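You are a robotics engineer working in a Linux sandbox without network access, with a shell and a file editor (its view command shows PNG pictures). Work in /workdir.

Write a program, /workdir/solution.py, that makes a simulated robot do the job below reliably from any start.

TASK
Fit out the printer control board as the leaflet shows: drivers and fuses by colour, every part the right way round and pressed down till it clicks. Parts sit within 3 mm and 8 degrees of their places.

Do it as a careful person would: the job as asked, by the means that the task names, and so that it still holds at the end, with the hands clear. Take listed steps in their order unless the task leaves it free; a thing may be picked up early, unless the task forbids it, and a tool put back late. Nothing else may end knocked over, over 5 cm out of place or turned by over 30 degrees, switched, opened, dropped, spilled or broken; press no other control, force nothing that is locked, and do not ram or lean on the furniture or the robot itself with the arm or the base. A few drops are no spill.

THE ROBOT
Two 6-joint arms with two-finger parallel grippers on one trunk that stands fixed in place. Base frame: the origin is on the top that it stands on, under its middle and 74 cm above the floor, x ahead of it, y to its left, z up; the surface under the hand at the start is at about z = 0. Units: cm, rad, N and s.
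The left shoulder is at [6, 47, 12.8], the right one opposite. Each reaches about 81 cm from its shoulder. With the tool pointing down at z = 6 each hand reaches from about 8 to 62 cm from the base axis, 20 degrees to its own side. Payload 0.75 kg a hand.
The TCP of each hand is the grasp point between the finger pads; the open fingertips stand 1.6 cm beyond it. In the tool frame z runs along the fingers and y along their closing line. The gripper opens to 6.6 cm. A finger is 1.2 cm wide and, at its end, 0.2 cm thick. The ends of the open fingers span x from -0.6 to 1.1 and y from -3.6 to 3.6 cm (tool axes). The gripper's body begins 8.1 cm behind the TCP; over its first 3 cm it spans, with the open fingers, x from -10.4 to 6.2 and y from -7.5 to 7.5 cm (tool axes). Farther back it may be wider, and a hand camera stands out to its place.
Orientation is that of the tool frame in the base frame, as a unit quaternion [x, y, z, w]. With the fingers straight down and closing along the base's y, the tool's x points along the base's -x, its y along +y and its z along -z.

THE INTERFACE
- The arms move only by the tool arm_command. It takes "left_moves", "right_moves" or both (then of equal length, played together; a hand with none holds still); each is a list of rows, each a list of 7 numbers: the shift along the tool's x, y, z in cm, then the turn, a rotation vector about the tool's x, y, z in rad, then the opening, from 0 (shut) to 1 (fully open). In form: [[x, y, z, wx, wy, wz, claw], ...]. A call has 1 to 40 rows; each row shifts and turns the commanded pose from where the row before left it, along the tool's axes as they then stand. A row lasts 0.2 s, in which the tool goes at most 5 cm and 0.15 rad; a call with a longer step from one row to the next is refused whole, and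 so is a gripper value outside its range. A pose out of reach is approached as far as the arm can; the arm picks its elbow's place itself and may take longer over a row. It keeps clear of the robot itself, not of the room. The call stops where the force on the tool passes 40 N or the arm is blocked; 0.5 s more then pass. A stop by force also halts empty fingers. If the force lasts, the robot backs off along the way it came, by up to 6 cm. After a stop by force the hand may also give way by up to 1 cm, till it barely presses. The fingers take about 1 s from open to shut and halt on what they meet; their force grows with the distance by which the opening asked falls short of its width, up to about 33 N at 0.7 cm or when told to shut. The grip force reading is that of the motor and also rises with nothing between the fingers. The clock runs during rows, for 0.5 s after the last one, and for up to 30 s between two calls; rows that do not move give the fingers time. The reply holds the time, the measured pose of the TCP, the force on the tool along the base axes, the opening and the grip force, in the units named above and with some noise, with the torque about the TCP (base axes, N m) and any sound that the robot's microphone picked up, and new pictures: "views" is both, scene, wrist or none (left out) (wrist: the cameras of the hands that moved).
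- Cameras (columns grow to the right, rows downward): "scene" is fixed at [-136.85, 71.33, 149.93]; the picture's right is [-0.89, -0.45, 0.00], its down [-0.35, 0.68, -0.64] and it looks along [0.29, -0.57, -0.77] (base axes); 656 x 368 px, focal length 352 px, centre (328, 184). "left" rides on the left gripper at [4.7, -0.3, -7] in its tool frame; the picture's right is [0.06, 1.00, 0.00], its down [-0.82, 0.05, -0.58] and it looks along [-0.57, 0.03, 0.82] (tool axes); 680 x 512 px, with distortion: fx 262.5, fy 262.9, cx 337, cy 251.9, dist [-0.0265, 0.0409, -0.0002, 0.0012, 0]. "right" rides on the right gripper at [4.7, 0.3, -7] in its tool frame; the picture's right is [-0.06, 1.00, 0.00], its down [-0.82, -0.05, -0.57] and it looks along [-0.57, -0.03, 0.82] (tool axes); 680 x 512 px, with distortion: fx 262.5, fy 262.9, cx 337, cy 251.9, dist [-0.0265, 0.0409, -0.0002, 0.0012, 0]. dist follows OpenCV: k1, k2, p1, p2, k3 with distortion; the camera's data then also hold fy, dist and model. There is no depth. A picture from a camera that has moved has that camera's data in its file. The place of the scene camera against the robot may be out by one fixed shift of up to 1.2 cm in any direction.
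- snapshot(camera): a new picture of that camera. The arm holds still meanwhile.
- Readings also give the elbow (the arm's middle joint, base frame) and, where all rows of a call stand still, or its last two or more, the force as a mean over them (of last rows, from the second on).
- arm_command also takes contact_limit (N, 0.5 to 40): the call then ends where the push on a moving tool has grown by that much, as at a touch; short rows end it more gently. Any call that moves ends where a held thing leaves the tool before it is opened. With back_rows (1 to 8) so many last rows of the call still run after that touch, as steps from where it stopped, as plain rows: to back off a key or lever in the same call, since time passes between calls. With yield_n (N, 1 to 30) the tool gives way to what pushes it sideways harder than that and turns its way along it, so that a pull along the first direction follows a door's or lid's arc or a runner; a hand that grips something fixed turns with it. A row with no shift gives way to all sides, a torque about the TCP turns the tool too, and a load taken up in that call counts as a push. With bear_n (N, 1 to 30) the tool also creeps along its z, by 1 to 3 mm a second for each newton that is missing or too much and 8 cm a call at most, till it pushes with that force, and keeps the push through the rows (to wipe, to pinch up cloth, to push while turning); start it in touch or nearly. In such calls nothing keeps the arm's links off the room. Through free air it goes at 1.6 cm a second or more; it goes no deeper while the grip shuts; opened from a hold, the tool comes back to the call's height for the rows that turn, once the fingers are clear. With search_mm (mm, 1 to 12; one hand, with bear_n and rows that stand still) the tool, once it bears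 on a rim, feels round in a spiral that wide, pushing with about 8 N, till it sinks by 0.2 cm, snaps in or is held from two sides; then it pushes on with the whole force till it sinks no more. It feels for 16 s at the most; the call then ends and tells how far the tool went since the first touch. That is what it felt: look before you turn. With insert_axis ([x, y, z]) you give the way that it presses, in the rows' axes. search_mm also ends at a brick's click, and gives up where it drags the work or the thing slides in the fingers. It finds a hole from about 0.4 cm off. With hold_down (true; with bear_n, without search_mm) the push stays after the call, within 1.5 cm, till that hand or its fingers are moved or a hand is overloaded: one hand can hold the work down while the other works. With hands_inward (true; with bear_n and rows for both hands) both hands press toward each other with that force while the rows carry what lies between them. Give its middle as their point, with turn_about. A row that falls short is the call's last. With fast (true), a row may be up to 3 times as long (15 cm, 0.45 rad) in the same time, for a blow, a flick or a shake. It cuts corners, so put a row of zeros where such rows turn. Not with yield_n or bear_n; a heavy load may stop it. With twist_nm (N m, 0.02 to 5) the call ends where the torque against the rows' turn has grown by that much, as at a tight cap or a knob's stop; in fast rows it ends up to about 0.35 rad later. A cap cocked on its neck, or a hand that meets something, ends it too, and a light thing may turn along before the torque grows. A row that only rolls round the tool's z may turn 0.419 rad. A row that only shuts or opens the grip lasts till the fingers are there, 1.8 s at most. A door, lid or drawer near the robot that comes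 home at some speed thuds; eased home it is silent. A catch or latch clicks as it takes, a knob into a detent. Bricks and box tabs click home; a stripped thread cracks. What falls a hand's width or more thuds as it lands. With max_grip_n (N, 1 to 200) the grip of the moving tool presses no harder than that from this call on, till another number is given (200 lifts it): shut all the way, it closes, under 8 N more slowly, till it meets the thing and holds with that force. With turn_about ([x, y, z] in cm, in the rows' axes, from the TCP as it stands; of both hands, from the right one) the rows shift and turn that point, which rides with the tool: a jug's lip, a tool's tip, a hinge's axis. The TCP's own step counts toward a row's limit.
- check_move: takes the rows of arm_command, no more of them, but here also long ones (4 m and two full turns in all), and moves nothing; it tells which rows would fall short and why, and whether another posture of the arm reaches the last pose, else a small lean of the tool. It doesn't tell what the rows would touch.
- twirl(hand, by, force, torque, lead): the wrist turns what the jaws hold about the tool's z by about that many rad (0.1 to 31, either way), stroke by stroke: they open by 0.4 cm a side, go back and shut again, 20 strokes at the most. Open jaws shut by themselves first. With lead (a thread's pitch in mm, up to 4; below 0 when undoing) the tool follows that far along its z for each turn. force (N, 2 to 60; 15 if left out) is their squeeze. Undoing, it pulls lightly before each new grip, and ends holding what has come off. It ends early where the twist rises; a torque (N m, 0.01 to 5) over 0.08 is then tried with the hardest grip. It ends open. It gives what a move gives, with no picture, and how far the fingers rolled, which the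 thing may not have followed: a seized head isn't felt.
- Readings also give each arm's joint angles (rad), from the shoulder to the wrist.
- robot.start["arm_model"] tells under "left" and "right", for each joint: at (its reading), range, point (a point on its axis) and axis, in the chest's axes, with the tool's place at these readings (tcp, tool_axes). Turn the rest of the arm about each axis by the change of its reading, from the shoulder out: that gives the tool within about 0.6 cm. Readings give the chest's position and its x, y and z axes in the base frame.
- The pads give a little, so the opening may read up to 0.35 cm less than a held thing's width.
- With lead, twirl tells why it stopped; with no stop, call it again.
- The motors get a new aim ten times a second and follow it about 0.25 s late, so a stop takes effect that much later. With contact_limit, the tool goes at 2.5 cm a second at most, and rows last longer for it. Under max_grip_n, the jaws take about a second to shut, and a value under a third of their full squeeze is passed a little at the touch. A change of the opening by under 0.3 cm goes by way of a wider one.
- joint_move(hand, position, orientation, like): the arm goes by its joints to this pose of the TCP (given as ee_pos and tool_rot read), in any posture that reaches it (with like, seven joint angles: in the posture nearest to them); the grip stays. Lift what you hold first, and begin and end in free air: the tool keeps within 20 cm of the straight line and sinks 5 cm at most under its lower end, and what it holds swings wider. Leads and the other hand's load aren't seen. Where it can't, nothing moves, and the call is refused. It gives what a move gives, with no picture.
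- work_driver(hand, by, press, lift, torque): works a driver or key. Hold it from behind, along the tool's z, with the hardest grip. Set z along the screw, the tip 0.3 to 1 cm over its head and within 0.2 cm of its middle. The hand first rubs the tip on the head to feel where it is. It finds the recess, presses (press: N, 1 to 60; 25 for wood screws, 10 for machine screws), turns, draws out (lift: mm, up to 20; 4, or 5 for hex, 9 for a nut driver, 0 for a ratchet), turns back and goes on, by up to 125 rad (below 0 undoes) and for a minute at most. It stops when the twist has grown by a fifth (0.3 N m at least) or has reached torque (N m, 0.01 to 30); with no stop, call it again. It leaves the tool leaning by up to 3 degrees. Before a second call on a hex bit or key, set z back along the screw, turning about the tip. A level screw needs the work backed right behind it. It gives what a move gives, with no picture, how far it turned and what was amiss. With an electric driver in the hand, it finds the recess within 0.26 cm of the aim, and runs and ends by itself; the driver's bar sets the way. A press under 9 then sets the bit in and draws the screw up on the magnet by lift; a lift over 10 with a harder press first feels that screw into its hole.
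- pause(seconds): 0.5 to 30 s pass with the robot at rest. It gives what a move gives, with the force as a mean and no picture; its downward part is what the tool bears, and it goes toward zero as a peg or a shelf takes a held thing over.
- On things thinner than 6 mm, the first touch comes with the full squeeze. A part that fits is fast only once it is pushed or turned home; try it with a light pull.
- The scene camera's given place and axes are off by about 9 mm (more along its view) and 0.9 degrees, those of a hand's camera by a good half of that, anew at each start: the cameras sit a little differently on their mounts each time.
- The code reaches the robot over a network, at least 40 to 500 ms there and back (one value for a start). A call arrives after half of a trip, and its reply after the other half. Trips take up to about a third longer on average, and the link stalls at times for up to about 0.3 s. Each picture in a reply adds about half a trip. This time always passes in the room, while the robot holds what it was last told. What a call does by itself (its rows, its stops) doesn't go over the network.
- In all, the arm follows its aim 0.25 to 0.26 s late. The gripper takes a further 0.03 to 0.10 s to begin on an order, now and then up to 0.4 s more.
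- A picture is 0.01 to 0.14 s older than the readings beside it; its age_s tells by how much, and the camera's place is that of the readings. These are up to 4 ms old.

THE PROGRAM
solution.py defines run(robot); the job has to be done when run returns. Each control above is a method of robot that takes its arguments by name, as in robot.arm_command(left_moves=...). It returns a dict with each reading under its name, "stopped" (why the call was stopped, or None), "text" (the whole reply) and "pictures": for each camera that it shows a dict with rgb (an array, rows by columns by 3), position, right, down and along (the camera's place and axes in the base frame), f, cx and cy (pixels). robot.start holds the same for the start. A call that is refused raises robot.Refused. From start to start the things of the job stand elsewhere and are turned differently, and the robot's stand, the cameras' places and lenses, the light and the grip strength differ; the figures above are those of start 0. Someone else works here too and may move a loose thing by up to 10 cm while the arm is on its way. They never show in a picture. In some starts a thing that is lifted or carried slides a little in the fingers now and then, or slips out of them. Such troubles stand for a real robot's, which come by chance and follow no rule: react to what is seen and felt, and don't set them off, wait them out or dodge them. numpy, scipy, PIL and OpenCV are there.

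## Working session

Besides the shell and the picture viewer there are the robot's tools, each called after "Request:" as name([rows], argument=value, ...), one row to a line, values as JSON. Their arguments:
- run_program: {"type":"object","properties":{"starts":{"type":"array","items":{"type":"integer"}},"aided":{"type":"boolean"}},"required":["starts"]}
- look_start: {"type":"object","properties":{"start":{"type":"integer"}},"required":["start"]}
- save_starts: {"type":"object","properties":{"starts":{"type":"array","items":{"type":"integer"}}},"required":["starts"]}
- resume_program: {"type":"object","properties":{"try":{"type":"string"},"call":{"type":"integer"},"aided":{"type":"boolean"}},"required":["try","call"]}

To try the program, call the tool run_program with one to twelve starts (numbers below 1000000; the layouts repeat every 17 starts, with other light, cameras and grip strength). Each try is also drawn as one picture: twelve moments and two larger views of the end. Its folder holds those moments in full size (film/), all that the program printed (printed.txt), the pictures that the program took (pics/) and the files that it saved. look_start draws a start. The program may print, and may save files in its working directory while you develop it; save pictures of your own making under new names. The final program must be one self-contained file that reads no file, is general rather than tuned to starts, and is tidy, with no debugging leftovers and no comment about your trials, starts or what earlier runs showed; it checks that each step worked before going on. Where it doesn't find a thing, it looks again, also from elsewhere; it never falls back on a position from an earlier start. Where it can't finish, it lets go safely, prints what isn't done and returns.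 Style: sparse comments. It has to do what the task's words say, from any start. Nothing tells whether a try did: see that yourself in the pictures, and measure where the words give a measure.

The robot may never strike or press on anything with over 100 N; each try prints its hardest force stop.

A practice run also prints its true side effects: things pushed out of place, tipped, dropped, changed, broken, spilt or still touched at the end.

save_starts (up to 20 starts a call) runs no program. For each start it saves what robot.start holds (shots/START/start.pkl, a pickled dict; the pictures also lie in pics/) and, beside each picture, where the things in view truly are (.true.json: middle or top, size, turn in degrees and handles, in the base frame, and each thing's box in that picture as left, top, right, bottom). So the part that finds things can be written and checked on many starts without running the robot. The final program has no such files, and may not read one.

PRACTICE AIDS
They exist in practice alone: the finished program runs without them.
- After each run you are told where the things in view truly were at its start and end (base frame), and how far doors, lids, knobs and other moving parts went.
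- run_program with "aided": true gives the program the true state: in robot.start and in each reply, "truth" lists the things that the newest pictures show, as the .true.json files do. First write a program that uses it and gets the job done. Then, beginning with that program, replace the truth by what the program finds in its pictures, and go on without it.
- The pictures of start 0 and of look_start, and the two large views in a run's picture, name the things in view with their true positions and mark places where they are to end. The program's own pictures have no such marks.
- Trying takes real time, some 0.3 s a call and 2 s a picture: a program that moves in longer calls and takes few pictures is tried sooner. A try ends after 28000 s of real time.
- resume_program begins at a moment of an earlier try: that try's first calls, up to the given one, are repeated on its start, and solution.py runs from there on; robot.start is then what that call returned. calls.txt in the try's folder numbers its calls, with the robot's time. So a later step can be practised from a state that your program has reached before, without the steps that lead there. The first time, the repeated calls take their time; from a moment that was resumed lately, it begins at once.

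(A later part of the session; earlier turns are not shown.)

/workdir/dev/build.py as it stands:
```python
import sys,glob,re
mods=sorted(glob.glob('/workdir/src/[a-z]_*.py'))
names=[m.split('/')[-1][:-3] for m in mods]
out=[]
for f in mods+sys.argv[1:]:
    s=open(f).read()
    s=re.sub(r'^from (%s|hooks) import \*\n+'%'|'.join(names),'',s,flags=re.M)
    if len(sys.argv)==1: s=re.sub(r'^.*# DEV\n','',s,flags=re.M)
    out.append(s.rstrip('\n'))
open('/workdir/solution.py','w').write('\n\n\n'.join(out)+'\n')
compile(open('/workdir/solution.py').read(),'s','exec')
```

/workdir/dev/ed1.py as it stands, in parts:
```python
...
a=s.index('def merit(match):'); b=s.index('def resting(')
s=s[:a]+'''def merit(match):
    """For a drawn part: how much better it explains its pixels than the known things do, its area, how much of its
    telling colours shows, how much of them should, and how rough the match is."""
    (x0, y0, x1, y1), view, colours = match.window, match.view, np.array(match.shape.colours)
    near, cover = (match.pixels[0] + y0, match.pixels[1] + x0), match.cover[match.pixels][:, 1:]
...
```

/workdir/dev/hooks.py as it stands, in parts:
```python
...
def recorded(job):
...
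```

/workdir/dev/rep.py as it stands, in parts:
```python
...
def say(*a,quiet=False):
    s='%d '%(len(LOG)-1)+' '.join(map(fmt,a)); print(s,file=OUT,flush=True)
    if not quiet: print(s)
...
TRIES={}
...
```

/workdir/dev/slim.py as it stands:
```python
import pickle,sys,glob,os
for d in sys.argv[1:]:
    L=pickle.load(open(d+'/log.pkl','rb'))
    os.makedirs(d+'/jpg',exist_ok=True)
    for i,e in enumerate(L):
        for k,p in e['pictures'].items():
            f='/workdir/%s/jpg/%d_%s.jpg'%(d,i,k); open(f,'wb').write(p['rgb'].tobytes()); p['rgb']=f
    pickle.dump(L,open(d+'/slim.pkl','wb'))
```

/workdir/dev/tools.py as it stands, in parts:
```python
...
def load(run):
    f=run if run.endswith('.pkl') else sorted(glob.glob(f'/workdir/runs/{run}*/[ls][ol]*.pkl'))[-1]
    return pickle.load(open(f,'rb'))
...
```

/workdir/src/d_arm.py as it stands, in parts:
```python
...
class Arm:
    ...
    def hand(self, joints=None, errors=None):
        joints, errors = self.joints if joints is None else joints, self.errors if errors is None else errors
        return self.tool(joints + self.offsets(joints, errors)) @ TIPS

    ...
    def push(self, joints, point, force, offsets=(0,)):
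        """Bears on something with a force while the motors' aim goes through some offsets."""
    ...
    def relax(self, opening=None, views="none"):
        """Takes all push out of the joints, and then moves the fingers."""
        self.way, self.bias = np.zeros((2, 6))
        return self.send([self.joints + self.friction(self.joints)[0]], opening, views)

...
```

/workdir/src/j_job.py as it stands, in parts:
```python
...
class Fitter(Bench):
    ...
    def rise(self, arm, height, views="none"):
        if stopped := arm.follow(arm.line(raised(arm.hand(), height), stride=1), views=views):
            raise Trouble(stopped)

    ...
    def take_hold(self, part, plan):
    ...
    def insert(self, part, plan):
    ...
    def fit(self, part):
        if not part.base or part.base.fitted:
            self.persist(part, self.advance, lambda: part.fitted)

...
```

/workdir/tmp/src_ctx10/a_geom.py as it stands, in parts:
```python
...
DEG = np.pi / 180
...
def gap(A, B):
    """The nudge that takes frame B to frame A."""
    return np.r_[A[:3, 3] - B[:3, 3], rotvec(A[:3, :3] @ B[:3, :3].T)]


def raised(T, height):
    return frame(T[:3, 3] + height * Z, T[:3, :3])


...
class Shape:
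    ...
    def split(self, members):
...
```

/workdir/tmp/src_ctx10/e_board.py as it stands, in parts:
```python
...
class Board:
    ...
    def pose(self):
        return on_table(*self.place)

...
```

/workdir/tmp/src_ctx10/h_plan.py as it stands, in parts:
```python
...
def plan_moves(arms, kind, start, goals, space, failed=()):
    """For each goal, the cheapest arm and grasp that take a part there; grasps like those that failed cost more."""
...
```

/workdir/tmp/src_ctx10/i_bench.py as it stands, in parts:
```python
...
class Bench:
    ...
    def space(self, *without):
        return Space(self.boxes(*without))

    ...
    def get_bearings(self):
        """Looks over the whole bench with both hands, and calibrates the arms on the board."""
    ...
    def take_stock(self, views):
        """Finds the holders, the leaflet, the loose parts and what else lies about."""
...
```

Request:
run_program(starts=[52,53,54,55,56,57,58,59,60,62], aided=true)

```text
start 52: the program ran to its end; ended at 482 s after 141 calls; force stops 0; side effects: none; picture: runs/031_start52/film.png
truly, at the start (base frame, cm): purple motor driver middle [30.5, 22.1, 1.2], turned -93.0 degrees; red motor driver middle [39.2, 16.2, 0.8], turned 68.0 degrees; yellow motor driver middle [38.0, 24.2, 1.2], turned 48.0 degrees; pink motor driver middle [21.4, 7.1, 1.3], turned 77.0 degrees; red fuse middle [22.4, -36.9, 0.3], turned -45.0 degrees; wide terminal plug middle [41.8, -19.2, 1.2], turned -138.0 degrees; narrow terminal plug middle [32.9, -31.0, 0.7], turned -144.0 degrees; relay middle [33.3, -10.2, 0.8], turned 42.0 degrees; radio module middle [29.6, -34.3, 0.8], turned -141.0 degrees; memory card middle [25.3, 22.5, 2.2], turned -93.0 degrees; memory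 stick middle [25.0, 17.1, 2.9], turned -93.0 degrees; heat sink middle [39.1, 4.2, 0.8], turned -123.0 degrees; driver holder middle [30.8, 19.6, 0.9], turned -93.0 degrees; fuse holder middle [26.8, -22.8, 0.7], turned -83.0 degrees; retaining cap middle [33.2, 30.5, 0.8], turned -90.0 degrees; idler gear middle [26.4, 32.5, 0.8], turned -90.0 degrees
truly, at the end (base frame, cm): purple motor driver middle [30.4, 22.1, 1.2], turned -93.0 degrees; pink motor driver middle [21.4, 7.1, 1.3], turned 77.0 degrees; brown fuse middle [3.2, -19.5, 0.3], turned -133.0 degrees; red fuse middle [22.4, -36.9, 0.3], turned -45.0 degrees; blue fuse middle [15.3, -21.7, 0.3], turned 27.0 degrees; narrow terminal plug middle [32.9, -31.0, 0.7], turned -144.0 degrees; relay middle [33.3, -10.2, 0.8], turned 42.0 degrees; radio module middle [29.6, -34.3, 0.8], turned -141.0 degrees; memory card middle [25.2, 22.6, 2.2], turned -93.0 degrees; memory stick middle [25.0, 17.2, 2.9], turned -93.0 degrees; heat sink middle [7.2, 7.7, 0.8], turned -108.0 degrees; heat sink middle [12.0, -16.0, 0.8], turned 161.0 degrees; fuse holder middle [26.8, -22.8, 0.7], turned -83.0 degrees; idler gear middle [26.4, 32.5, 0.8], turned -90.0 degrees; small gear middle [25.7, 39.5, 0.8], turned -90.0 degrees; spur gear middle [33.7, 37.5, 0.6], turned -90.0 degrees
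23 board [23.2 -3.7 -89.8] 5
82 FORCED
91 lever 14 [0.2 1.6 2.6 -14.2 -0.3 0.2] [7.1 -15.6 0.2] 1.83 pop
140 TROUBLE red driver not found
141 LATCHES 1 0
calls 142 pics 78 real 1254 cpu 179

start 53: the program ran to its end; ended at 404 s after 120 calls; force stops 0; side effects: none; picture: runs/031_start53/film.png
truly, at the start (base frame, cm): purple motor driver middle [24.4, 25.9, 0.6], turned 135.0 degrees; red motor driver middle [38.0, 2.2, 0.6], turned 167.0 degrees; yellow motor driver middle [38.5, 17.6, 0.6], turned 25.0 degrees; pink motor driver middle [26.3, 13.6, 1.2], turned -90.0 degrees; brown fuse middle [25.2, -17.1, 0.9], turned -69.0 degrees; blue fuse middle [25.3, -0.7, 1.7], turned 62.0 degrees; wide terminal plug middle [39.3, -2.1, 1.2], turned -51.0 degrees; relay middle [36.3, -7.2, 1.5], turned 19.0 degrees; radio module middle [26.0, -35.9, 0.8], turned 77.0 degrees; memory card middle [21.1, 18.6, 2.2], turned -90.0 degrees; memory stick middle [21.1, 13.2, 2.9], turned -90.0 degrees; heat sink middle [41.1, 11.2, 0.8], turned 42.0 degrees; heat sink middle [30.7, -32.3, 0.8], turned -65.0 degrees; heat sink middle [33.8, 3.7, 0.8], turned -112.0 degrees; leaflet middle [53.9, -13.8, 13.3], turned -88.0 degrees; fuse holder middle [29.2, -22.3, 0.7], turned -91.0 degrees
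truly, at the end (base frame, cm): purple motor driver middle [12.7, -0.4, 0.6], turned -90.0 degrees; yellow motor driver middle [38.5, 17.6, 0.6], turned 25.0 degrees; pink motor driver middle [26.3, 13.6, 1.2], turned -90.0 degrees; brown fuse middle [25.2, -17.1, 0.9], turned -69.0 degrees; red fuse middle [3.4, -16.3, 0.3], turned 6.0 degrees; blue fuse middle [25.3, -0.7, 1.7], turned 62.0 degrees; narrow terminal plug middle [8.2, -6.5, 1.2], turned 178.0 degrees; relay middle [36.3, -7.2, 1.5], turned 19.0 degrees; radio module middle [26.0, -35.9, 0.8], turned 77.0 degrees; memory card middle [21.1, 18.6, 2.2], turned -90.0 degrees; memory stick middle [21.1, 13.2, 2.9], turned -90.0 degrees; heat sink middle [12.1, 14.0, 0.8], turned -171.0 degrees; heat sink middle [12.7, -0.4, 1.6], turned 89.0 degrees; heat sink middle [33.8, 3.7, 0.8], turned -112.0 degrees; fuse holder middle [29.2, -22.3, 0.7], turned -91.0 degrees; idler gear middle [26.4, 32.5, 0.8], turned -90.0 degrees
23 board [24.3 -3.3 -89.5] 5
67 FORCED
76 lever 14 [0.0 2.3 1.9 -13.9 -0.3 0.2] [7.5 -12.7 0.4] 1.86 None
77 lever 20 [0.3 3.7 1.7 -19.9 -0.1 0.3] [6.7 -11.2 -1.4] 1.86 None
78 lever 26 [-0.2 4.6 1.5 -25.9 -0.3 0.2] [5.5 -8.1 -1.1] 1.86 None
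79 lever 32 [-0.3 5.1 1.3 -31.9 -0.2 0.1] [3.7 -3.6 4.7] 1.85 None
119 TROUBLE purple driver not found
120 LATCHES 1 0
calls 121 pics 69 real 1107 cpu 163

start 54: the program ran to its end; ended at 406 s after 127 calls; force stops 0; side effects: none; picture: runs/031_start54/film.png
truly, at the start (base frame, cm): purple motor driver middle [25.8, 19.8, 0.6], turned -11.0 degrees; red motor driver middle [28.9, 10.5, 1.2], turned -109.0 degrees; yellow motor driver middle [33.3, 16.6, 1.0], turned 29.0 degrees; pink motor driver middle [24.8, 4.9, 0.6], turned 103.0 degrees; red fuse middle [18.2, -29.7, 0.6], turned 0.0 degrees; wide terminal plug middle [31.5, -5.2, 1.4], turned 164.0 degrees; relay middle [35.3, -37.4, 1.5], turned 151.0 degrees; radio module middle [43.2, -20.2, 0.8], turned -126.0 degrees; memory stick middle [21.1, 8.2, 2.9], turned -90.0 degrees; heat sink middle [42.1, 14.6, 0.8], turned -5.0 degrees; heat sink middle [36.2, -8.9, 0.8], turned -165.0 degrees; heat sink middle [35.2, -0.3, 0.8], turned -120.0 degrees; heat sink middle [44.5, -30.9, 0.8], turned -77.0 degrees; driver holder middle [26.7, 11.0, 0.9], turned -90.0 degrees; retaining cap middle [33.2, 25.5, 0.8], turned -90.0 degrees; fuse holder middle [26.7, -28.3, 0.7], turned -90.0 degrees
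truly, at the end (base frame, cm): purple motor driver middle [12.6, 0.7, 0.6], turned -90.0 degrees; red motor driver middle [28.9, 10.5, 1.2], turned -109.0 degrees; yellow motor driver middle [33.3, 16.6, 1.0], turned 29.0 degrees; pink motor driver middle [24.8, 4.9, 0.6], turned 103.0 degrees; brown fuse middle [7.8, -29.0, 0.3], turned -50.0 degrees; red fuse middle [18.2, -29.7, 0.6], turned 0.0 degrees; blue fuse middle [12.5, -17.2, 0.3], turned -6.0 degrees; wide terminal plug middle [31.5, -5.2, 1.4], turned 164.0 degrees; narrow terminal plug middle [13.4, -3.9, 0.8], turned 14.0 degrees; relay middle [35.3, -37.4, 1.5], turned 151.0 degrees; memory card middle [21.1, 13.6, 2.2], turned -90.0 degrees; memory stick middle [21.1, 8.2, 2.9], turned -90.0 degrees; heat sink middle [12.6, 0.7, 1.6], turned -88.0 degrees; heat sink middle [35.2, -0.3, 0.8], turned -120.0 degrees; fuse holder middle [26.7, -28.3, 0.7], turned -90.0 degrees; small gear middle [25.7, 34.5, 0.8], turned -90.0 degrees
23 board [24.3 -8.8 -90.2] 5
81 FORCED
89 lever 14 [0.1 -2.5 1.8 13.9 0.1 -0.1] [7.5 15.3 -0.2] 1.79 snap
126 TROUBLE purple driver not found
127 LATCHES 1 0
calls 128 pics 70 real 1118 cpu 158

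start 55: the program ran to its end; ended at 566 s after 224 calls; force stops 0; side effects: none; picture: runs/031_start55/film.png
truly, at the start (base frame, cm): red motor driver middle [41.1, 0.1, 0.6], turned 87.0 degrees; yellow motor driver middle [36.2, 25.2, 0.6], turned 41.0 degrees; pink motor driver middle [31.3, 13.6, 1.2], turned -90.0 degrees; wide terminal plug middle [41.5, -11.2, 1.2], turned 60.0 degrees; narrow terminal plug middle [36.1, -35.0, 1.2], turned 5.0 degrees; radio module middle [27.6, -17.1, 0.8], turned -87.0 degrees; memory card middle [26.1, 18.6, 2.2], turned -90.0 degrees; memory stick middle [26.1, 13.2, 2.9], turned -90.0 degrees; heat sink middle [43.1, 22.0, 0.8], turned -41.0 degrees; heat sink middle [44.3, 13.1, 0.8], turned 82.0 degrees; driver holder middle [31.7, 16.0, 0.9], turned -90.0 degrees; retaining cap middle [38.2, 30.5, 0.8], turned -90.0 degrees; idler gear middle [31.4, 32.5, 0.8], turned -90.0 degrees; leaflet middle [57.2, -14.1, 13.3], turned -99.0 degrees; fuse holder middle [31.7, -23.3, 0.7], turned -90.0 degrees; spur gear middle [38.7, 37.5, 0.6], turned -90.0 degrees
truly, at the end (base frame, cm): purple motor driver middle [32.1, 4.0, 2.2], turned -91.0 degrees; red motor driver middle [32.1, 0.7, 2.0], turned -90.0 degrees; yellow motor driver middle [36.2, 25.2, 0.6], turned 41.0 degrees; pink motor driver middle [31.3, 13.6, 1.2], turned -90.0 degrees; brown fuse middle [17.3, -23.6, 0.3], turned 115.0 degrees; red fuse middle [12.2, -17.2, 0.3], turned -51.0 degrees; blue fuse middle [9.4, -11.8, 0.3], turned 28.0 degrees; wide terminal plug middle [41.5, -11.2, 1.2], turned 60.0 degrees; narrow terminal plug middle [36.1, -35.0, 1.2], turned 5.0 degrees; relay middle [18.1, 5.3,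 1.5], turned -45.0 degrees; radio module middle [27.6, -17.1, 0.8], turned -87.0 degrees; memory card middle [26.1, 18.6, 2.2], turned -90.0 degrees; memory stick middle [26.1, 13.2, 2.9], turned -90.0 degrees; heat sink middle [17.6, 0.1, 0.8], turned 90.0 degrees; heat sink middle [11.5, -21.7, 0.8], turned -31.0 degrees; heat sink middle [32.1, 4.0, 3.2], turned -90.0 degrees
23 board [28.8 -3.7 -90.1] 6
68 FORCED
76 lever 14 [0.8 2.0 2.6 -14.1 0.0 0.3] [8.2 -12.2 0.1] 1.81 None
77 lever 20 [1.2 3.4 2.4 -20.1 0.2 0.1] [7.7 -10.4 -0.9] 1.81 None
78 lever 26 [1.3 4.4 2.5 -25.8 -0.2 0.1] [6.3 -8.3 0.6] 1.81 None
79 lever 32 [1.7 5.0 2.9 -32.0 0.0 -0.1] [4.2 -2.3 6.1] 1.81 None
130 LATCHES 2 2
174 FORCED
182 lever 14 [0.3 -1.1 1.0 13.9 0.1 -0.1] [-11.2 24.5 -2.0] 1.81 None
183 lever 20 [0.0 1.6 3.1 -20.1 0.1 -0.0] [9.1 -15.7 -2.0] 1.81 None
184 lever 26 [-0.1 1.2 5.3 -26.1 -0.1 -0.0] [7.6 -12.7 -0.7] 1.81 pop
199 STOP stopped in row 2 (left hand): the held thing left the tool; the commanded pose is now the  [2.2 -4.0 1.0]
201 TROUBLE red driver the grip was wrong
~~~~~~~~~~~~~^^^^^^^^^^^^^^^^^^^^^^^^^^^^^^^^^^^^^^^^^^^^^^^^^^^^^^^^^^^^^
  File "solution.py", line 1808, in come_down
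    arm.jump(above)
    ~~~~~~~~^^^^^^^
  File "solution.py", line 675, in jump
    self.read(self.robot.joint_move(hand=self.side, position=tool[:3, 3].tolist(),
              ~~~~~~~~~~~~~~~~~~~~~^^^^^^^^^^^^^^^^^^^^^^^^^^^^^^^^^^^^^^^^^^^^^^^
                                    orientation=Rotation.from_matrix(tool[:3, :3]).as_quat().tolist(),
                                    ^^^^^^^^^^^^^^^^^^^^^^^^^^^^^^^^^^^^^^^^^^^^^^^^^^^^^^^^^^^^^^^^^^
                                    like=np.insert(self.aim, 2, 0).tolist()))
                                    ^^^^^^^^^^^^^^^^^^^^^^^^^^^^^^^^^^^^^^^^
  File "solution.py", line 2266, in call
    if t - T0 > LIMIT: raise TimeoutError("watchdog")
                       ^^^^^^^^^^^^^^^^^^^^^^^^^^^^^^
TimeoutError: watchdog

calls 225 pics 85 real 1306 cpu 112

start 56: the program ran to its end; ended at 408 s after 125 calls; force stops 0; side effects: none; picture: runs/031_start56/film.png
truly, at the start (base frame, cm): purple motor driver middle [26.0, 18.4, 1.2], turned -49.0 degrees; yellow motor driver middle [43.7, 16.8, 0.6], turned -1.0 degrees; pink motor driver middle [30.3, 9.8, 0.6], turned 20.0 degrees; blue fuse middle [26.7, -9.6, 1.7], turned 115.0 degrees; wide terminal plug middle [45.9, -22.6, 1.2], turned -45.0 degrees; narrow terminal plug middle [26.8, -38.3, 1.2], turned -48.0 degrees; relay middle [22.7, -6.1, 2.1], turned 167.0 degrees; radio module middle [28.7, 0.6, 1.5], turned -30.0 degrees; memory card middle [19.3, 20.0, 2.2], turned -86.0 degrees; memory stick middle [19.7, 14.6, 2.9], turned -86.0 degrees; heat sink middle [45.6, -7.4, 0.8], turned -71.0 degrees; heat sink middle [42.0, 2.2, 0.8], turned -11.0 degrees; heat sink middle [38.6, -6.4, 0.8], turned -19.0 degrees; fuse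 holder middle [31.7, -23.3, 0.7], turned -90.0 degrees; driver holder middle [25.1, 17.8, 0.9], turned -86.0 degrees; drive yoke middle [24.7, 29.8, 1.2], turned -90.0 degrees
truly, at the end (base frame, cm): purple motor driver middle [17.7, -0.2, 0.6], turned -90.0 degrees; yellow motor driver middle [43.7, 16.8, 0.6], turned -1.0 degrees; pink motor driver middle [30.3, 9.8, 0.6], turned 20.0 degrees; brown fuse middle [18.0, -5.0, 0.3], turned 66.0 degrees; red fuse middle [12.3, -18.1, 0.3], turned -125.0 degrees; blue fuse middle [26.7, -9.6, 1.7], turned 115.0 degrees; wide terminal plug middle [45.9, -22.6, 1.2], turned -45.0 degrees; narrow terminal plug middle [26.8, -38.3, 1.2], turned -48.0 degrees; relay middle [22.7, -6.1, 2.1], turned 167.0 degrees; radio module middle [28.7, 0.6, 1.5], turned -30.0 degrees; memory stick middle [19.8, 14.6, 2.9], turned -85.0 degrees; heat sink middle [17.7, -0.2, 1.6], turned -91.0 degrees; heat sink middle [17.3, -10.7, 0.8], turned 116.0 degrees; fuse holder middle [31.7, -23.3, 0.7], turned -90.0 degrees; large gear middle [24.2, 38.0, 0.8], turned -90.0 degrees; small gear middle [30.7, 39.5, 0.8], turned -90.0 degrees
23 board [28.7 -3.2 -88.7] 5
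29 TROUBLE purple driver it has moved
74 FORCED
83 lever 14 [0.5 2.6 2.5 -13.9 -0.2 -0.0] [7.8 -14.6 -0.4] 1.81 None
84 lever 20 [0.4 4.0 2.7 -19.8 -0.4 0.1] [8.0 -11.8 -0.5] 1.81 None
85 lever 26 [0.8 5.3 2.9 -25.9 -0.6 0.1] [8.0 -8.7 0.0] 1.81 None
86 lever 32 [1.1 6.2 3.1 -32.1 -0.9 0.2] [6.4 -5.5 2.6] 1.81 None
124 TROUBLE purple driver not found
125 LATCHES 1 0
calls 126 pics 70 real 1104 cpu 159

start 57: the program ran to its end; ended at 600 s after 252 calls; force stops 0; side effects: none; picture: runs/031_start57/film.png
truly, at the start (base frame, cm): purple motor driver middle [34.0, 7.1, 1.2], turned -132.0 degrees; red motor driver middle [39.9, -8.7, 0.6], turned -142.0 degrees; yellow motor driver middle [37.5, 11.8, 1.2], turned 91.0 degrees; pink motor driver middle [29.5, 2.9, 0.8], turned -122.0 degrees; brown fuse middle [21.5, -37.8, 0.3], turned -165.0 degrees; red fuse middle [37.0, -42.7, 0.3], turned -92.0 degrees; wide terminal plug middle [44.0, -23.8, 1.2], turned -1.0 degrees; narrow terminal plug middle [45.0, -6.9, 1.2], turned 59.0 degrees; relay middle [41.1, -15.4, 1.5], turned -53.0 degrees; radio module middle [31.1, -20.9, 0.8], turned -126.0 degrees; memory card middle [26.5, 14.7, 2.2], turned -92.0 degrees; memory stick middle [26.3, 9.3, 2.9], turned -92.0 degrees; heat sink middle [43.5, 8.9, 0.8], turned 14.0 degrees; driver holder middle [32.0, 11.9, 0.9], turned -92.0 degrees; retaining cap middle [38.2, 25.5, 0.8], turned -90.0 degrees; drive yoke middle [24.7, 24.8, 1.2], turned -90.0 degrees
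truly, at the end (base frame, cm): red motor driver middle [32.1, -4.3, 2.0], turned -91.0 degrees; yellow motor driver middle [32.1, -7.6, 2.0], turned -90.0 degrees; pink motor driver middle [29.5, 2.9, 0.8], turned -122.0 degrees; brown fuse middle [21.5, -37.8, 0.3], turned -165.0 degrees; red fuse middle [37.0, -42.7, 0.3], turned -92.0 degrees; blue fuse middle [4.1, -15.8, 0.3], turned 14.0 degrees; wide terminal plug middle [44.0, -23.8, 1.2], turned -1.0 degrees; narrow terminal plug middle [45.0, -6.9, 1.2], turned 59.0 degrees; relay middle [41.1, -15.4, 1.5], turned -53.0 degrees; radio module middle [31.1, -20.9, 0.8], turned -126.0 degrees; memory card middle [26.5, 14.7, 2.2], turned -92.0 degrees; memory stick middle [26.3, 9.3, 2.9], turned -92.0 degrees; heat sink middle [13.8, -8.7, 0.8], turned -178.0 degrees; heat sink middle [16.5, -19.2, 0.8], turned -100.0 degrees; heat sink middle [32.1, -4.3, 3.1], turned 90.0 degrees; heat sink middle [16.2, 1.7, 0.8], turned 113.0 degrees
23 board [28.9 -8.3 -89.8] 5
76 FORCED
85 lever 14 [-0.4 -2.0 3.0 14.0 -0.0 -0.2] [9.3 14.6 -2.3] 1.83 pop
143 LATCHES 2 2
176 TROUBLE yellow driver it did not go in
226 STOP stopped in row 4 (right hand): the held thing left the tool; the commanded pose is now the [1.7 3.6 4.9]
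227 TROUBLE yellow driver stopped in row 4 (right hand): the held thing left the tool;
ce(*(part for part in self.parts if part.held is not None)), opening, views)
    ~~~~~~~~~~~^^^^^^^^^^^^^^^^^^^^^^^^^^^^^^^^^^^^^^^^^^^^^^^^^^^^^^^^^^^^^^^^^^^^^^^^^^^^^^^^^^^^^^^^^^^^^^^^^^
  File "solution.py", line 1591, in travel
    if stopped := arm.follow(route(arm, joints, space, opening), opening, views):
                  ~~~~~~~~~~^^^^^^^^^^^^^^^^^^^^^^^^^^^^^^^^^^^^^^^^^^^^^^^^^^^^
  File "solution.py", line 717, in follow
    stopped = self.send(aims, opening, views)
  File "solution.py", line 701, in send
    self.read(self.robot.arm_command(**{self.side + "_moves": now}, views="none" if rows else views))
              ~~~~~~~~~~~~~~~~~~~~~~^^^^^^^^^^^^^^^^^^^^^^^^^^^^^^^^^^^^^^^^^^^^^^^^^^^^^^^^^^^^^^^^
  File "solution.py", line 2266, in call
    if t - T0 > LIMIT: raise TimeoutError("watchdog")
                       ^^^^^^^^^^^^^^^^^^^^^^^^^^^^^^
TimeoutError: watchdog

calls 253 pics 81 real 1304 cpu 116

start 58: the program ran to its end; ended at 547 s after 132 calls; force stops 0; side effects: none; picture: runs/031_start58/film.png
truly, at the start (base frame, cm): red motor driver middle [24.2, 13.8, 0.9], turned -127.0 degrees; yellow motor driver middle [36.9, 24.8, 0.6], turned 24.0 degrees; wide terminal plug middle [5.8, -11.3, 1.2], turned 140.0 degrees; narrow terminal plug middle [38.6, -33.6, 1.2], turned 129.0 degrees; relay middle [30.1, -35.0, 1.5], turned 165.0 degrees; heat sink middle [38.8, 2.6, 0.8], turned -33.0 degrees; heat sink middle [41.1, -15.3, 0.8], turned 77.0 degrees; heat sink middle [40.6, -3.0, 0.8], turned -168.0 degrees; heat sink middle [41.1, -25.5, 0.8], turned 58.0 degrees; leaflet middle [55.5, -8.7, 13.3], turned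 -93.0 degrees; fuse holder middle [26.7, -23.3, 0.7], turned -90.0 degrees; retaining cap middle [33.2, 30.5, 0.8], turned -90.0 degrees; driver holder middle [17.1, 18.9, 0.9], turned -110.0 degrees; idler gear middle [26.4, 32.5, 0.8], turned -90.0 degrees; drive yoke middle [19.7, 29.8, 1.2], turned -90.0 degrees; spur gear middle [33.7, 37.5, 0.6], turned -90.0 degrees
truly, at the end (base frame, cm): purple motor driver middle [17.6, 21.3, 1.2], turned -110.0 degrees; red motor driver middle [12.7, 3.6, 0.6], turned 60.0 degrees; yellow motor driver middle [36.9, 24.8, 0.6], turned 24.0 degrees; pink motor driver middle [13.6, 16.4, 1.2], turned -171.0 degrees; brown fuse middle [15.6, -15.3, 0.3], turned 19.0 degrees; red fuse middle [14.3, -27.4, 0.3], turned 67.0 degrees; blue fuse middle [19.8, -7.7, 1.7], turned 138.0 degrees; wide terminal plug middle [5.8, -11.3, 1.2], turned 140.0 degrees; relay middle [30.1, -35.0, 1.5], turned 165.0 degrees; radio module middle [14.1, -1.6, 0.8], turned 87.0 degrees; heat sink middle [12.7, 3.6, 1.6], turned -120.0 degrees; fuse holder middle [26.7, -23.3, 0.7], turned -90.0 degrees; idler gear middle [26.4, 32.5, 0.8], turned -90.0 degrees; small gear middle [25.7, 39.5, 0.8], turned -90.0 degrees; spur gear middle [33.7, 37.5, 0.6], turned -90.0 degrees; large gear middle [19.2, 38.0, 0.8], turned -90.0 degrees
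23 board [23.7 -3.7 -89.7] 6
76 FORCED
85 lever 14 [-0.4 2.5 1.2 -13.7 -0.3 -0.2] [7.4 -15.3 -3.3] 1.80 None
86 lever 20 [-0.1 4.2 1.1 -19.8 -0.0 0.2] [5.2 -12.5 -1.4] 1.80 None
87 lever 26 [-0.2 5.1 1.3 -25.9 -0.3 0.2] [5.3 -11.8 -2.3] 1.80 None
88 lever 32 [-0.2 6.1 1.4 -31.8 -0.1 0.0] [4.1 -9.2 -1.0] 1.80 None
131 TROUBLE red driver not found
132 LATCHES 1 0
calls 133 pics 81 real 1244 cpu 185

start 59: the program ran to its end; ended at 522 s after 213 calls; force stops 0; side effects: pb driver2 is still touched; picture: runs/031_start59/film.png
truly, at the start (base frame, cm): purple motor driver middle [38.2, 25.2, 0.6], turned 172.0 degrees; red motor driver middle [42.2, 7.1, 0.6], turned 105.0 degrees; yellow motor driver middle [39.6, 13.4, 0.6], turned -68.0 degrees; pink motor driver middle [27.0, 8.8, 0.6], turned 109.0 degrees; brown fuse middle [27.2, -2.7, 1.7], turned -88.0 degrees; wide terminal plug middle [22.7, -17.3, 1.2], turned -178.0 degrees; narrow terminal plug middle [34.0, -6.3, 1.2], turned -47.0 degrees; relay middle [36.5, 3.3, 1.5], turned -52.0 degrees; radio module middle [36.9, -14.5, 0.8], turned -78.0 degrees; memory card middle [21.1, 18.6, 2.2], turned -90.0 degrees; memory stick middle [21.1, 13.2, 2.9], turned -90.0 degrees; heat sink middle [32.6, -2.6, 0.8], turned 158.0 degrees; heat sink middle [39.7, -23.6, 0.8], turned -33.0 degrees; leaflet middle [56.0, 3.6, 13.3], turned -86.0 degrees; fuse holder middle [26.7, -23.3, 0.7], turned -90.0 degrees; driver holder middle [26.7, 16.0, 0.9], turned -90.0 degrees
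truly, at the end (base frame, cm): purple motor driver middle [38.2, 25.2, 0.6], turned 172.0 degrees; red motor driver middle [42.2, 7.1, 0.6], turned 105.0 degrees; yellow motor driver middle [12.7, 0.2, 1.0], turned -150.0 degrees; pink motor driver middle [27.0, 8.8, 0.6], turned 109.0 degrees; narrow terminal plug middle [34.0, -6.3, 1.2], turned -47.0 degrees; relay middle [36.5, 3.3, 1.5], turned -52.0 degrees; radio module middle [36.9, -14.5, 0.8], turned -78.0 degrees; memory stick middle [21.1, 13.2, 2.9], turned -90.0 degrees; heat sink middle [11.7, -5.1, 0.8], turned 29.0 degrees; heat sink middle [15.9, 10.8, 0.8], turned 29.0 degrees; heat sink middle [32.6, -2.6, 0.8], turned 158.0 degrees; idler gear middle [26.4, 32.5, 0.8], turned -90.0 degrees; small gear middle [25.7, 39.5, 0.8], turned -90.0 degrees; driver holder middle [26.7, 16.0, 0.9], turned -90.0 degrees; spur gear middle [33.7, 37.5, 0.6], turned -90.0 degrees; retaining cap middle [33.2, 30.5, 0.8], turned -90.0 degrees
23 board [24.6 -3.7 -89.9] 6
137 TROUBLE yellow driver it did not go in
210 TROUBLE yellow driver it did not go in
0, in set_aside
    self.put_down(part, min(options, key=lambda option: option[0])[1], arm.width + 1.2)
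    ~~~~~~~~~~~~~^^^^^^^^^^^^^^^^^^^^^^^^^^^^^^^^^^^^^^^^^^^^^^^^^^^^^^^^^^^^^^^^^^^^^^
  File "solution.py", line 1876, in put_down
    arm.follow(arm.line(raised(goal, -2 * GRAZE) @ inv(part.held), stride=0.3))
    ~~~~~~~~~~^^^^^^^^^^^^^^^^^^^^^^^^^^^^^^^^^^^^^^^^^^^^^^^^^^^^^^^^^^^^^^^^^
  File "solution.py", line 717, in follow
    stopped = self.send(aims, opening, views)
  File "solution.py", line 701, in send
    self.read(self.robot.arm_command(**{self.side + "_moves": now}, views="none" if rows else views))
              ~~~~~~~~~~~~~~~~~~~~~~^^^^^^^^^^^^^^^^^^^^^^^^^^^^^^^^^^^^^^^^^^^^^^^^^^^^^^^^^^^^^^^^
  File "solution.py", line 2266, in call
    if t - T0 > LIMIT: raise TimeoutError("watchdog")
                       ^^^^^^^^^^^^^^^^^^^^^^^^^^^^^^
TimeoutError: watchdog

calls 214 pics 69 real 1300 cpu 115

start 60: the program ran to its end; ended at 407 s after 127 calls; force stops 0; side effects: none; picture: runs/031_start60/film.png
truly, at the start (base frame, cm): purple motor driver middle [28.1, 16.3, 1.2], turned 96.0 degrees; red motor driver middle [32.0, 11.0, 1.2], turned 136.0 degrees; yellow motor driver middle [28.9, 24.8, 0.6], turned -129.0 degrees; pink motor driver middle [22.2, 8.9, 0.6], turned 140.0 degrees; wide terminal plug middle [26.8, -39.7, 1.2], turned -132.0 degrees; relay middle [39.4, -34.8, 1.5], turned 14.0 degrees; radio module middle [33.5, -10.0, 0.8], turned -76.0 degrees; heat sink middle [39.8, -6.6, 0.8], turned 83.0 degrees; heat sink middle [36.1, 2.7, 0.8], turned -97.0 degrees; driver holder middle [26.7, 16.0, 0.9], turned -90.0 degrees; fuse holder middle [26.7, -23.3, 0.7], turned -90.0 degrees; leaflet middle [53.5, 4.4, 13.3], turned -86.0 degrees; retaining cap middle [33.2, 30.5, 0.8], turned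 -90.0 degrees; idler gear middle [26.4, 32.5, 0.8], turned -90.0 degrees; spur gear middle [33.7, 37.5, 0.6], turned -90.0 degrees; small gear middle [25.7, 39.5, 0.8], turned -90.0 degrees
truly, at the end (base frame, cm): purple motor driver middle [28.1, 16.3, 1.2], turned 96.0 degrees; red motor driver middle [32.0, 11.0, 1.2], turned 136.0 degrees; pink motor driver middle [22.2, 8.9, 0.6], turned 140.0 degrees; brown fuse middle [7.0, -14.5, 0.3], turned -89.0 degrees; blue fuse middle [7.5, -7.8, 0.3], turned -66.0 degrees; wide terminal plug middle [26.8, -39.7, 1.2], turned -132.0 degrees; narrow terminal plug middle [12.6, -13.0, 1.2], turned -139.0 degrees; radio module middle [33.5, -10.0, 0.8], turned -76.0 degrees; memory card middle [21.1, 18.6, 2.2], turned -90.0 degrees; memory stick middle [21.1, 13.2, 2.9], turned -90.0 degrees; heat sink middle [12.1, 6.3, 0.8], turned -38.0 degrees; fuse holder middle [26.7, -23.3, 0.7], turned -90.0 degrees; idler gear middle [26.4, 32.5, 0.8], turned -90.0 degrees; small gear middle [25.7, 39.5, 0.8], turned -90.0 degrees; spur gear middle [33.7, 37.5, 0.6], turned -90.0 degrees; retaining cap middle [33.2, 30.5, 0.8], turned -90.0 degrees
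23 board [23.8 -3.4 -89.2] 6
71 FORCED
82 lever 14 [-0.0 -2.6 1.8 13.6 0.3 -0.0] [7.0 12.2 -0.1] 1.83 None
83 lever 20 [-0.2 -4.4 1.7 20.0 0.1 0.2] [7.1 11.6 -1.7] 1.83 None
84 lever 26 [-0.0 -5.6 1.9 25.9 0.3 0.1] [5.4 7.8 -0.6] 1.83 None
85 lever 32 [-0.2 -6.7 1.7 31.7 0.4 0.1] [4.5 4.1 3.2] 1.83 None
126 TROUBLE yellow driver not found
127 LATCHES 1 0
calls 128 pics 73 real 1167 cpu 165

start 62: the program ran to its end; ended at 459 s after 146 calls; force stops 0; side effects: none; picture: runs/031_start62/film.png
truly, at the start (base frame, cm): purple motor driver middle [25.9, 17.2, 1.2], turned -92.0 degrees; red motor driver middle [40.2, 9.8, 0.6], turned 123.0 degrees; yellow motor driver middle [26.2, 24.6, 0.6], turned 176.0 degrees; pink motor driver middle [25.7, 12.4, 1.2], turned -92.0 degrees; wide terminal plug middle [31.0, -18.4, 0.7], turned -6.0 degrees; narrow terminal plug middle [34.7, -2.1, 1.2], turned -13.0 degrees; relay middle [37.5, -5.8, 1.5], turned 48.0 degrees; heat sink middle [42.2, -21.6, 0.8], turned -65.0 degrees; heat sink middle [35.3, -26.8, 0.8], turned -175.0 degrees; driver holder middle [26.2, 14.8, 0.9], turned -92.0 degrees; retaining cap middle [33.2, 30.5, 0.8], turned -90.0 degrees; leaflet middle [56.4, -7.8, 13.3], turned -94.0 degrees; idler gear middle [26.4, 32.5, 0.8], turned -90.0 degrees; fuse holder middle [24.3, -25.4, 0.7], turned -93.0 degrees; spur gear middle [33.7, 37.5, 0.6], turned -90.0 degrees; small gear middle [25.7, 39.5, 0.8], turned -90.0 degrees
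truly, at the end (base frame, cm): purple motor driver middle [25.9, 17.2, 1.2], turned -92.0 degrees; red motor driver middle [34.9, 2.5, 0.6], turned -90.0 degrees; yellow motor driver middle [26.2, 24.6, 0.6], turned 176.0 degrees; pink motor driver middle [25.7, 12.4, 1.2], turned -92.0 degrees; blue fuse middle [11.2, -8.7, 0.3], turned -45.0 degrees; wide terminal plug middle [31.0, -18.4, 0.7], turned -6.0 degrees; radio module middle [11.5, 0.6, 0.8], turned -176.0 degrees; memory card middle [20.6, 17.6, 2.2], turned -92.0 degrees; memory stick middle [20.5, 12.2, 2.9], turned -92.0 degrees; heat sink middle [13.5, 15.5, 0.8], turned 84.0 degrees; heat sink middle [9.6, -22.5, 0.8], turned 40.0 degrees; heat sink middle [34.9, 2.5, 1.6], turned -90.0 degrees; idler gear middle [26.4, 32.5, 0.8], turned -90.0 degrees; small gear middle [25.7, 39.5, 0.8], turned -90.0 degrees; fuse holder middle [24.3, -25.4, 0.7], turned -93.0 degrees; spur gear middle [33.7, 37.5, 0.6], turned -90.0 degrees
23 board [24.1 -3.3 -88.9] 5
90 FORCED
99 lever 14 [0.9 2.2 2.2 -14.0 -0.7 0.2] [7.6 -13.8 -0.4] 1.82 pop
145 TROUBLE red driver not found
146 LATCHES 1 0
calls 147 pics 81 real 1214 cpu 174
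```

```bash
cd /workdir; for d in runs/031*; do ./py dev/slim.py $d; done >/dev/null; ./py dev/summ.py 031 | cut -c1-250; cat > tmp/q4.py <<'E'
import sys; sys.path.insert(0,'/workdir/dev')
from replay import *
for d in sorted(glob.glob('/workdir/runs/031*')):
    L=load(d+'/slim.pkl'); print(d[-2:],[(i,e['heard']) for i,e in enumerate(L) if e.get('heard')])
for e in L:
    if e.get('heard'): print([l for l in e['text'].split('\n') if 'heard' in l])
E
./py tmp/q4.py
```

```text
== 031_start52 L 1
  26 redD         E2.9 plan3.9 g1 d0/-1 p11 p17 p23 p29 E3.0 * p11 home OK
  58 sink redD    E2.9 plan2.2 g2 d0/-3 * r home OK E3.7 g2 POP L14
 100 redD         E-0.7 E-2.0 E-0.3 E0.5 E-1.7 E-2.1 TROUBLE(driver not found)
final red fuse z0.3 T90; narrow plug z0.7 T90; relay z0.8 T90; blue fuse z0.3 T90; brown fuse z0.3 T90; sink1 z3.3 T14;
== 031_start53 L 2
  26 purpleD      E2.9 plan2.9 g1 d0/-1 * p11 OK
  45 sink purpleD E2.9 plan2.5 g1 d0/-2 * r home OK E3.5 POP g1 L14 L20 L26 L32
  88 purpleD      E0.4 E1.0 E0.1 TROUBLE(driver not found)
final brown fuse z0.9 T90; red fuse z0.3 T90; sink3 z3.3 T32;
== 031_start54 L 3
  26 purpleD      E2.9 plan3.1 g2 d0/0 p11 p17 p23 p29 E2.8 * home OK
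  59 sink purpleD E2.7 plan2.2 g1 d0/-2 * home OK E3.5 POP POP g1 * L14
  98 purpleD      E0.4 E0.5 TROUBLE(driver not found)
final yellow driver z1.0 T31; red fuse z0.6 T90; wide plug z1.4 T14; narrow plug z0.8 T90; brown fuse z0.3 T90; blue fuse z0.3 T90; sink-1 z3.3 T14;
== 031_start55 L 4
  26 purpleD      E2.9 plan3.0 g1 * d1/-1 p11 OK
  45 sink purpleD E2.9 plan2.2 g0 d0/-3 * home E3.5 OK E3.5 POP g2 L14 L20 L26 L32 POP
  88 purpleD      E2.9 plan3.2 g0 d1/-2 * p11 OK
 108 sink purpleD E2.9 plan2.2 g0 d0/-3 * home E3.4 OK
 132 redD         E2.9 plan4.5 g1 d1/-5 * p11 OK
 150 sink redD    E2.9 plan2.4 g1 d1/-3 * home E3.7 OK E3.7 POP g1 L14 L20 POP L26
 193 redD         E2.8 plan3.8 POP STOP * g2 TROUBLE(grip was wrong) E2.7 plan3.9 POP g1 d1/-1 * p11 OK
 223 sink redD    E2.9 plan2.4
final brown fuse z0.3 T90; red fuse z0.3 T90; blue fuse z0.3 T90; sink3 z3.3 T32; sink0 z3.2 T14; sink1 z3.3 T20;
== 031_start56 L 5
  26 purpleD      E2.9 TROUBLE(it has moved) E2.9 plan3.0 g1 d1/-3 * p11 OK
  52 sink purpleD E2.9 plan2.9 g1 d1/-4 * home OK E3.6 POP g2 L14 L20 L26 L32
  95 purpleD      E0.1 E-2.2 TROUBLE(driver not found)
final card z2.2 T4; brown fuse z0.3 T90; red fuse z0.3 T90; sink2 z3.1 T2; sink3 z3.3 T31;
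== 031_start57 L 6
  25 redD         E2.9 plan3.1 g1 d1/-2 * p11 OK
  47 sink redD    E2.9 plan2.8 g2 d1/-4 r r r r r r * r home OK E3.7 g1 POP L14
  94 redD         E2.7 plan3.1 g2 POP d2/-6 * d0/-1 p11 E2.6 OK
 123 sink redD    E2.9 plan2.1 g1 d1/-2 * home OK
 146 yellowD      E2.9 plan4.5 g2 d1/-6 d1/-5 d2/-6 TROUBLE(not go in) E2.9 plan3.4 g1 d1/-6 d2/-2 * p11 POP E2.6 plan3.4 * g0 STOP TROUBLE(left the tool;) E3.2 plan3.7 POP g1 * d0/-1 p11 OK
 252 sink yellowD E2.9 plan2.3
final pink driver z0.8 T23; brown fuse z0.3 T90; red fuse z0.3 T90; radio module z0.8 T42; blue fuse z0.3 T90;
== 031_start58 L 7
  26 redD         E-2.3 E1.8 E1.9 E1.7 E2.9 plan3.0 g0 d0/-2 * p11 OK
  56 sink redD    E2.9 plan2.5 g1 d0/-2 * home OK E3.7 POP g1 L14 L20 L26 L32
  97 redD         E-0.7 E-0.2 E-0.8 E0.3 TROUBLE(driver not found)
final brown fuse z0.3 T90; red fuse z0.3 T90; sink1 z3.3 T31;
== 031_start59 L 8
  26 yellowD      E2.9 plan3.2 g1 d0/-3 p11 p17 p23 p29 E2.6 p11 p17 p23 p29 home E3.1 plan3.0 g1 d1/-3 p11 p17 p23 p29 E3.4 plan3.8 g1 d0/-4 p11 p17 p23 p29 E3.4 p11 p17 p23 p29 home E3.4 plan4.0 g1 d2/-5 p11 p17 p23 p29 TROUBLE(not go in) E2.9 plan
final red fuse z0.3 T90; blue fuse z0.3 T90;
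== 031_start60 L 9
  26 yellowD      E2.9 plan3.1 g0 d1/-4 * p11 E2.7 OK
  49 sink yellowD E2.9 plan2.3 g1 d1/-3 * r home OK E3.7 POP g1 L14 L20 L26 L32
  94 yellowD      E0.7 E-1.9 E-0.4 E0.1 TROUBLE(driver not found)
final red fuse z0.3 T90; blue fuse z0.3 T90; brown fuse z0.3 T90; sink-2 z3.3 T32;
== 031_start62 L 11
  26 redD         E2.9 plan4.1 g0 * d1/-1 p11 POP E3.2 plan3.2 g0 d0/-2 * p11 OK
  68 sink redD    E2.9 plan2.2 g1 d1/-2 * home OK E3.7 g0 POP L14
 108 redD         E-0.9 E-1.8 E-1.0 E0.0 E0.0 E0.0 TROUBLE(driver not found)
final wide plug z0.7 T90; red fuse z0.3 T90; blue fuse z0.3 T90; sink1 z3.3 T14;
52 [(54, 'snap'), (81, 'snap'), (91, 'pop')]
53 [(39, 'snap'), (66, 'snap'), (75, 'pop')]
54 [(55, 'snap'), (80, 'snap'), (88, 'pop, pop'), (89, 'snap')]
55 [(39, 'snap'), (65, 'snap'), (75, 'pop'), (80, 'pop'), (103, 'snap'), (127, 'snap'), (145, 'snap'), (171, 'snap'), (181, 'pop'), (184, 'pop'), (199, 'pop'), (200, 'snap'), (209, 'pop'), (218, 'snap')]
56 [(46, 'snap'), (73, 'snap'), (82, 'pop')]
57 [(41, 'snap'), (75, 'snap'), (85, 'pop'), (100, 'pop'), (115, 'snap'), (142, 'snap'), (213, 'snap'), (214, 'pop'), (225, 'snap'), (237, 'pop'), (246, 'snap')]
58 [(51, 'snap'), (75, 'snap'), (84, 'pop')]
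59 []
60 [(42, 'snap'), (70, 'snap'), (81, 'pop')]
62 [(40, 'snap'), (43, 'pop'), (62, 'snap'), (89, 'snap'), (99, 'pop')]
['heard: snap']
['heard: pop']
['heard: snap']
['heard: snap']
['heard: pop']
```

```bash
cd /workdir; cat > tmp/x3.py <<'E'
LIMIT=800
def give_up(part):
    TRIES[part]=TRIES.get(part,0)+1
    return TRIES[part]>3 or part.searches>0
def job(robot):
    F=Fitter(robot); F.take_stock(F.get_bearings())
    k=int(abs(robot.start['left_ee_pos'][0])*100)%2
    d,s=F.parts[0],F.parts[4]
    F.fit(d); F.fit(s)
    if not s.fitted: return
    plan = plan_moves([F.working], s.kind, s.pose, [raised(s.pose, 1)], F.space(s), [])[0]
    F.take_hold(s,plan); arm=plan.arm; hand=arm.hand(); q=arm.joints; p=hand[:3,3]
    left=lambda:sum(a.latches for a in F.arms)
    def tell(*a): say(*a,gap(arm.hand(),hand)*(10,10,10,57,57,57),arm.force,arm.width,left())
    tell(arm.side)
    def twist():
        for angle in(12,-12,22,-22,34):
            if left()>0:
                arm.push(q,p,-6*Z,np.outer((0.5,1),np.eye(6)[5])*angle*DEG); tell('tw',angle)
        arm.push(q,p,-3*Z)
    def shear():
        way=F.board.pose[:3,0]*-arm.sign
        for f,up in((12,-3),(20,-3),(27,-3),(33,-3),(28,4),(28,8),(28,12),(28,16)):
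            if left()>0 and arm.hand()[2,3]<p[2]+0.3:
                arm.push(q,p,f*way+up*Z); tell('sh',f,up)
        arm.push(q,p,-3*Z)
    for t in((twist,shear) if k else(shear,twist)):
        if left()>0: t()
    arm.relax(); F.rise(arm,2,'wrist'); tell('up')
run=recorded(job)
E
./py dev/build.py dev/hooks.py dev/rep.py tmp/x3.py
```

```text
(no output)
```

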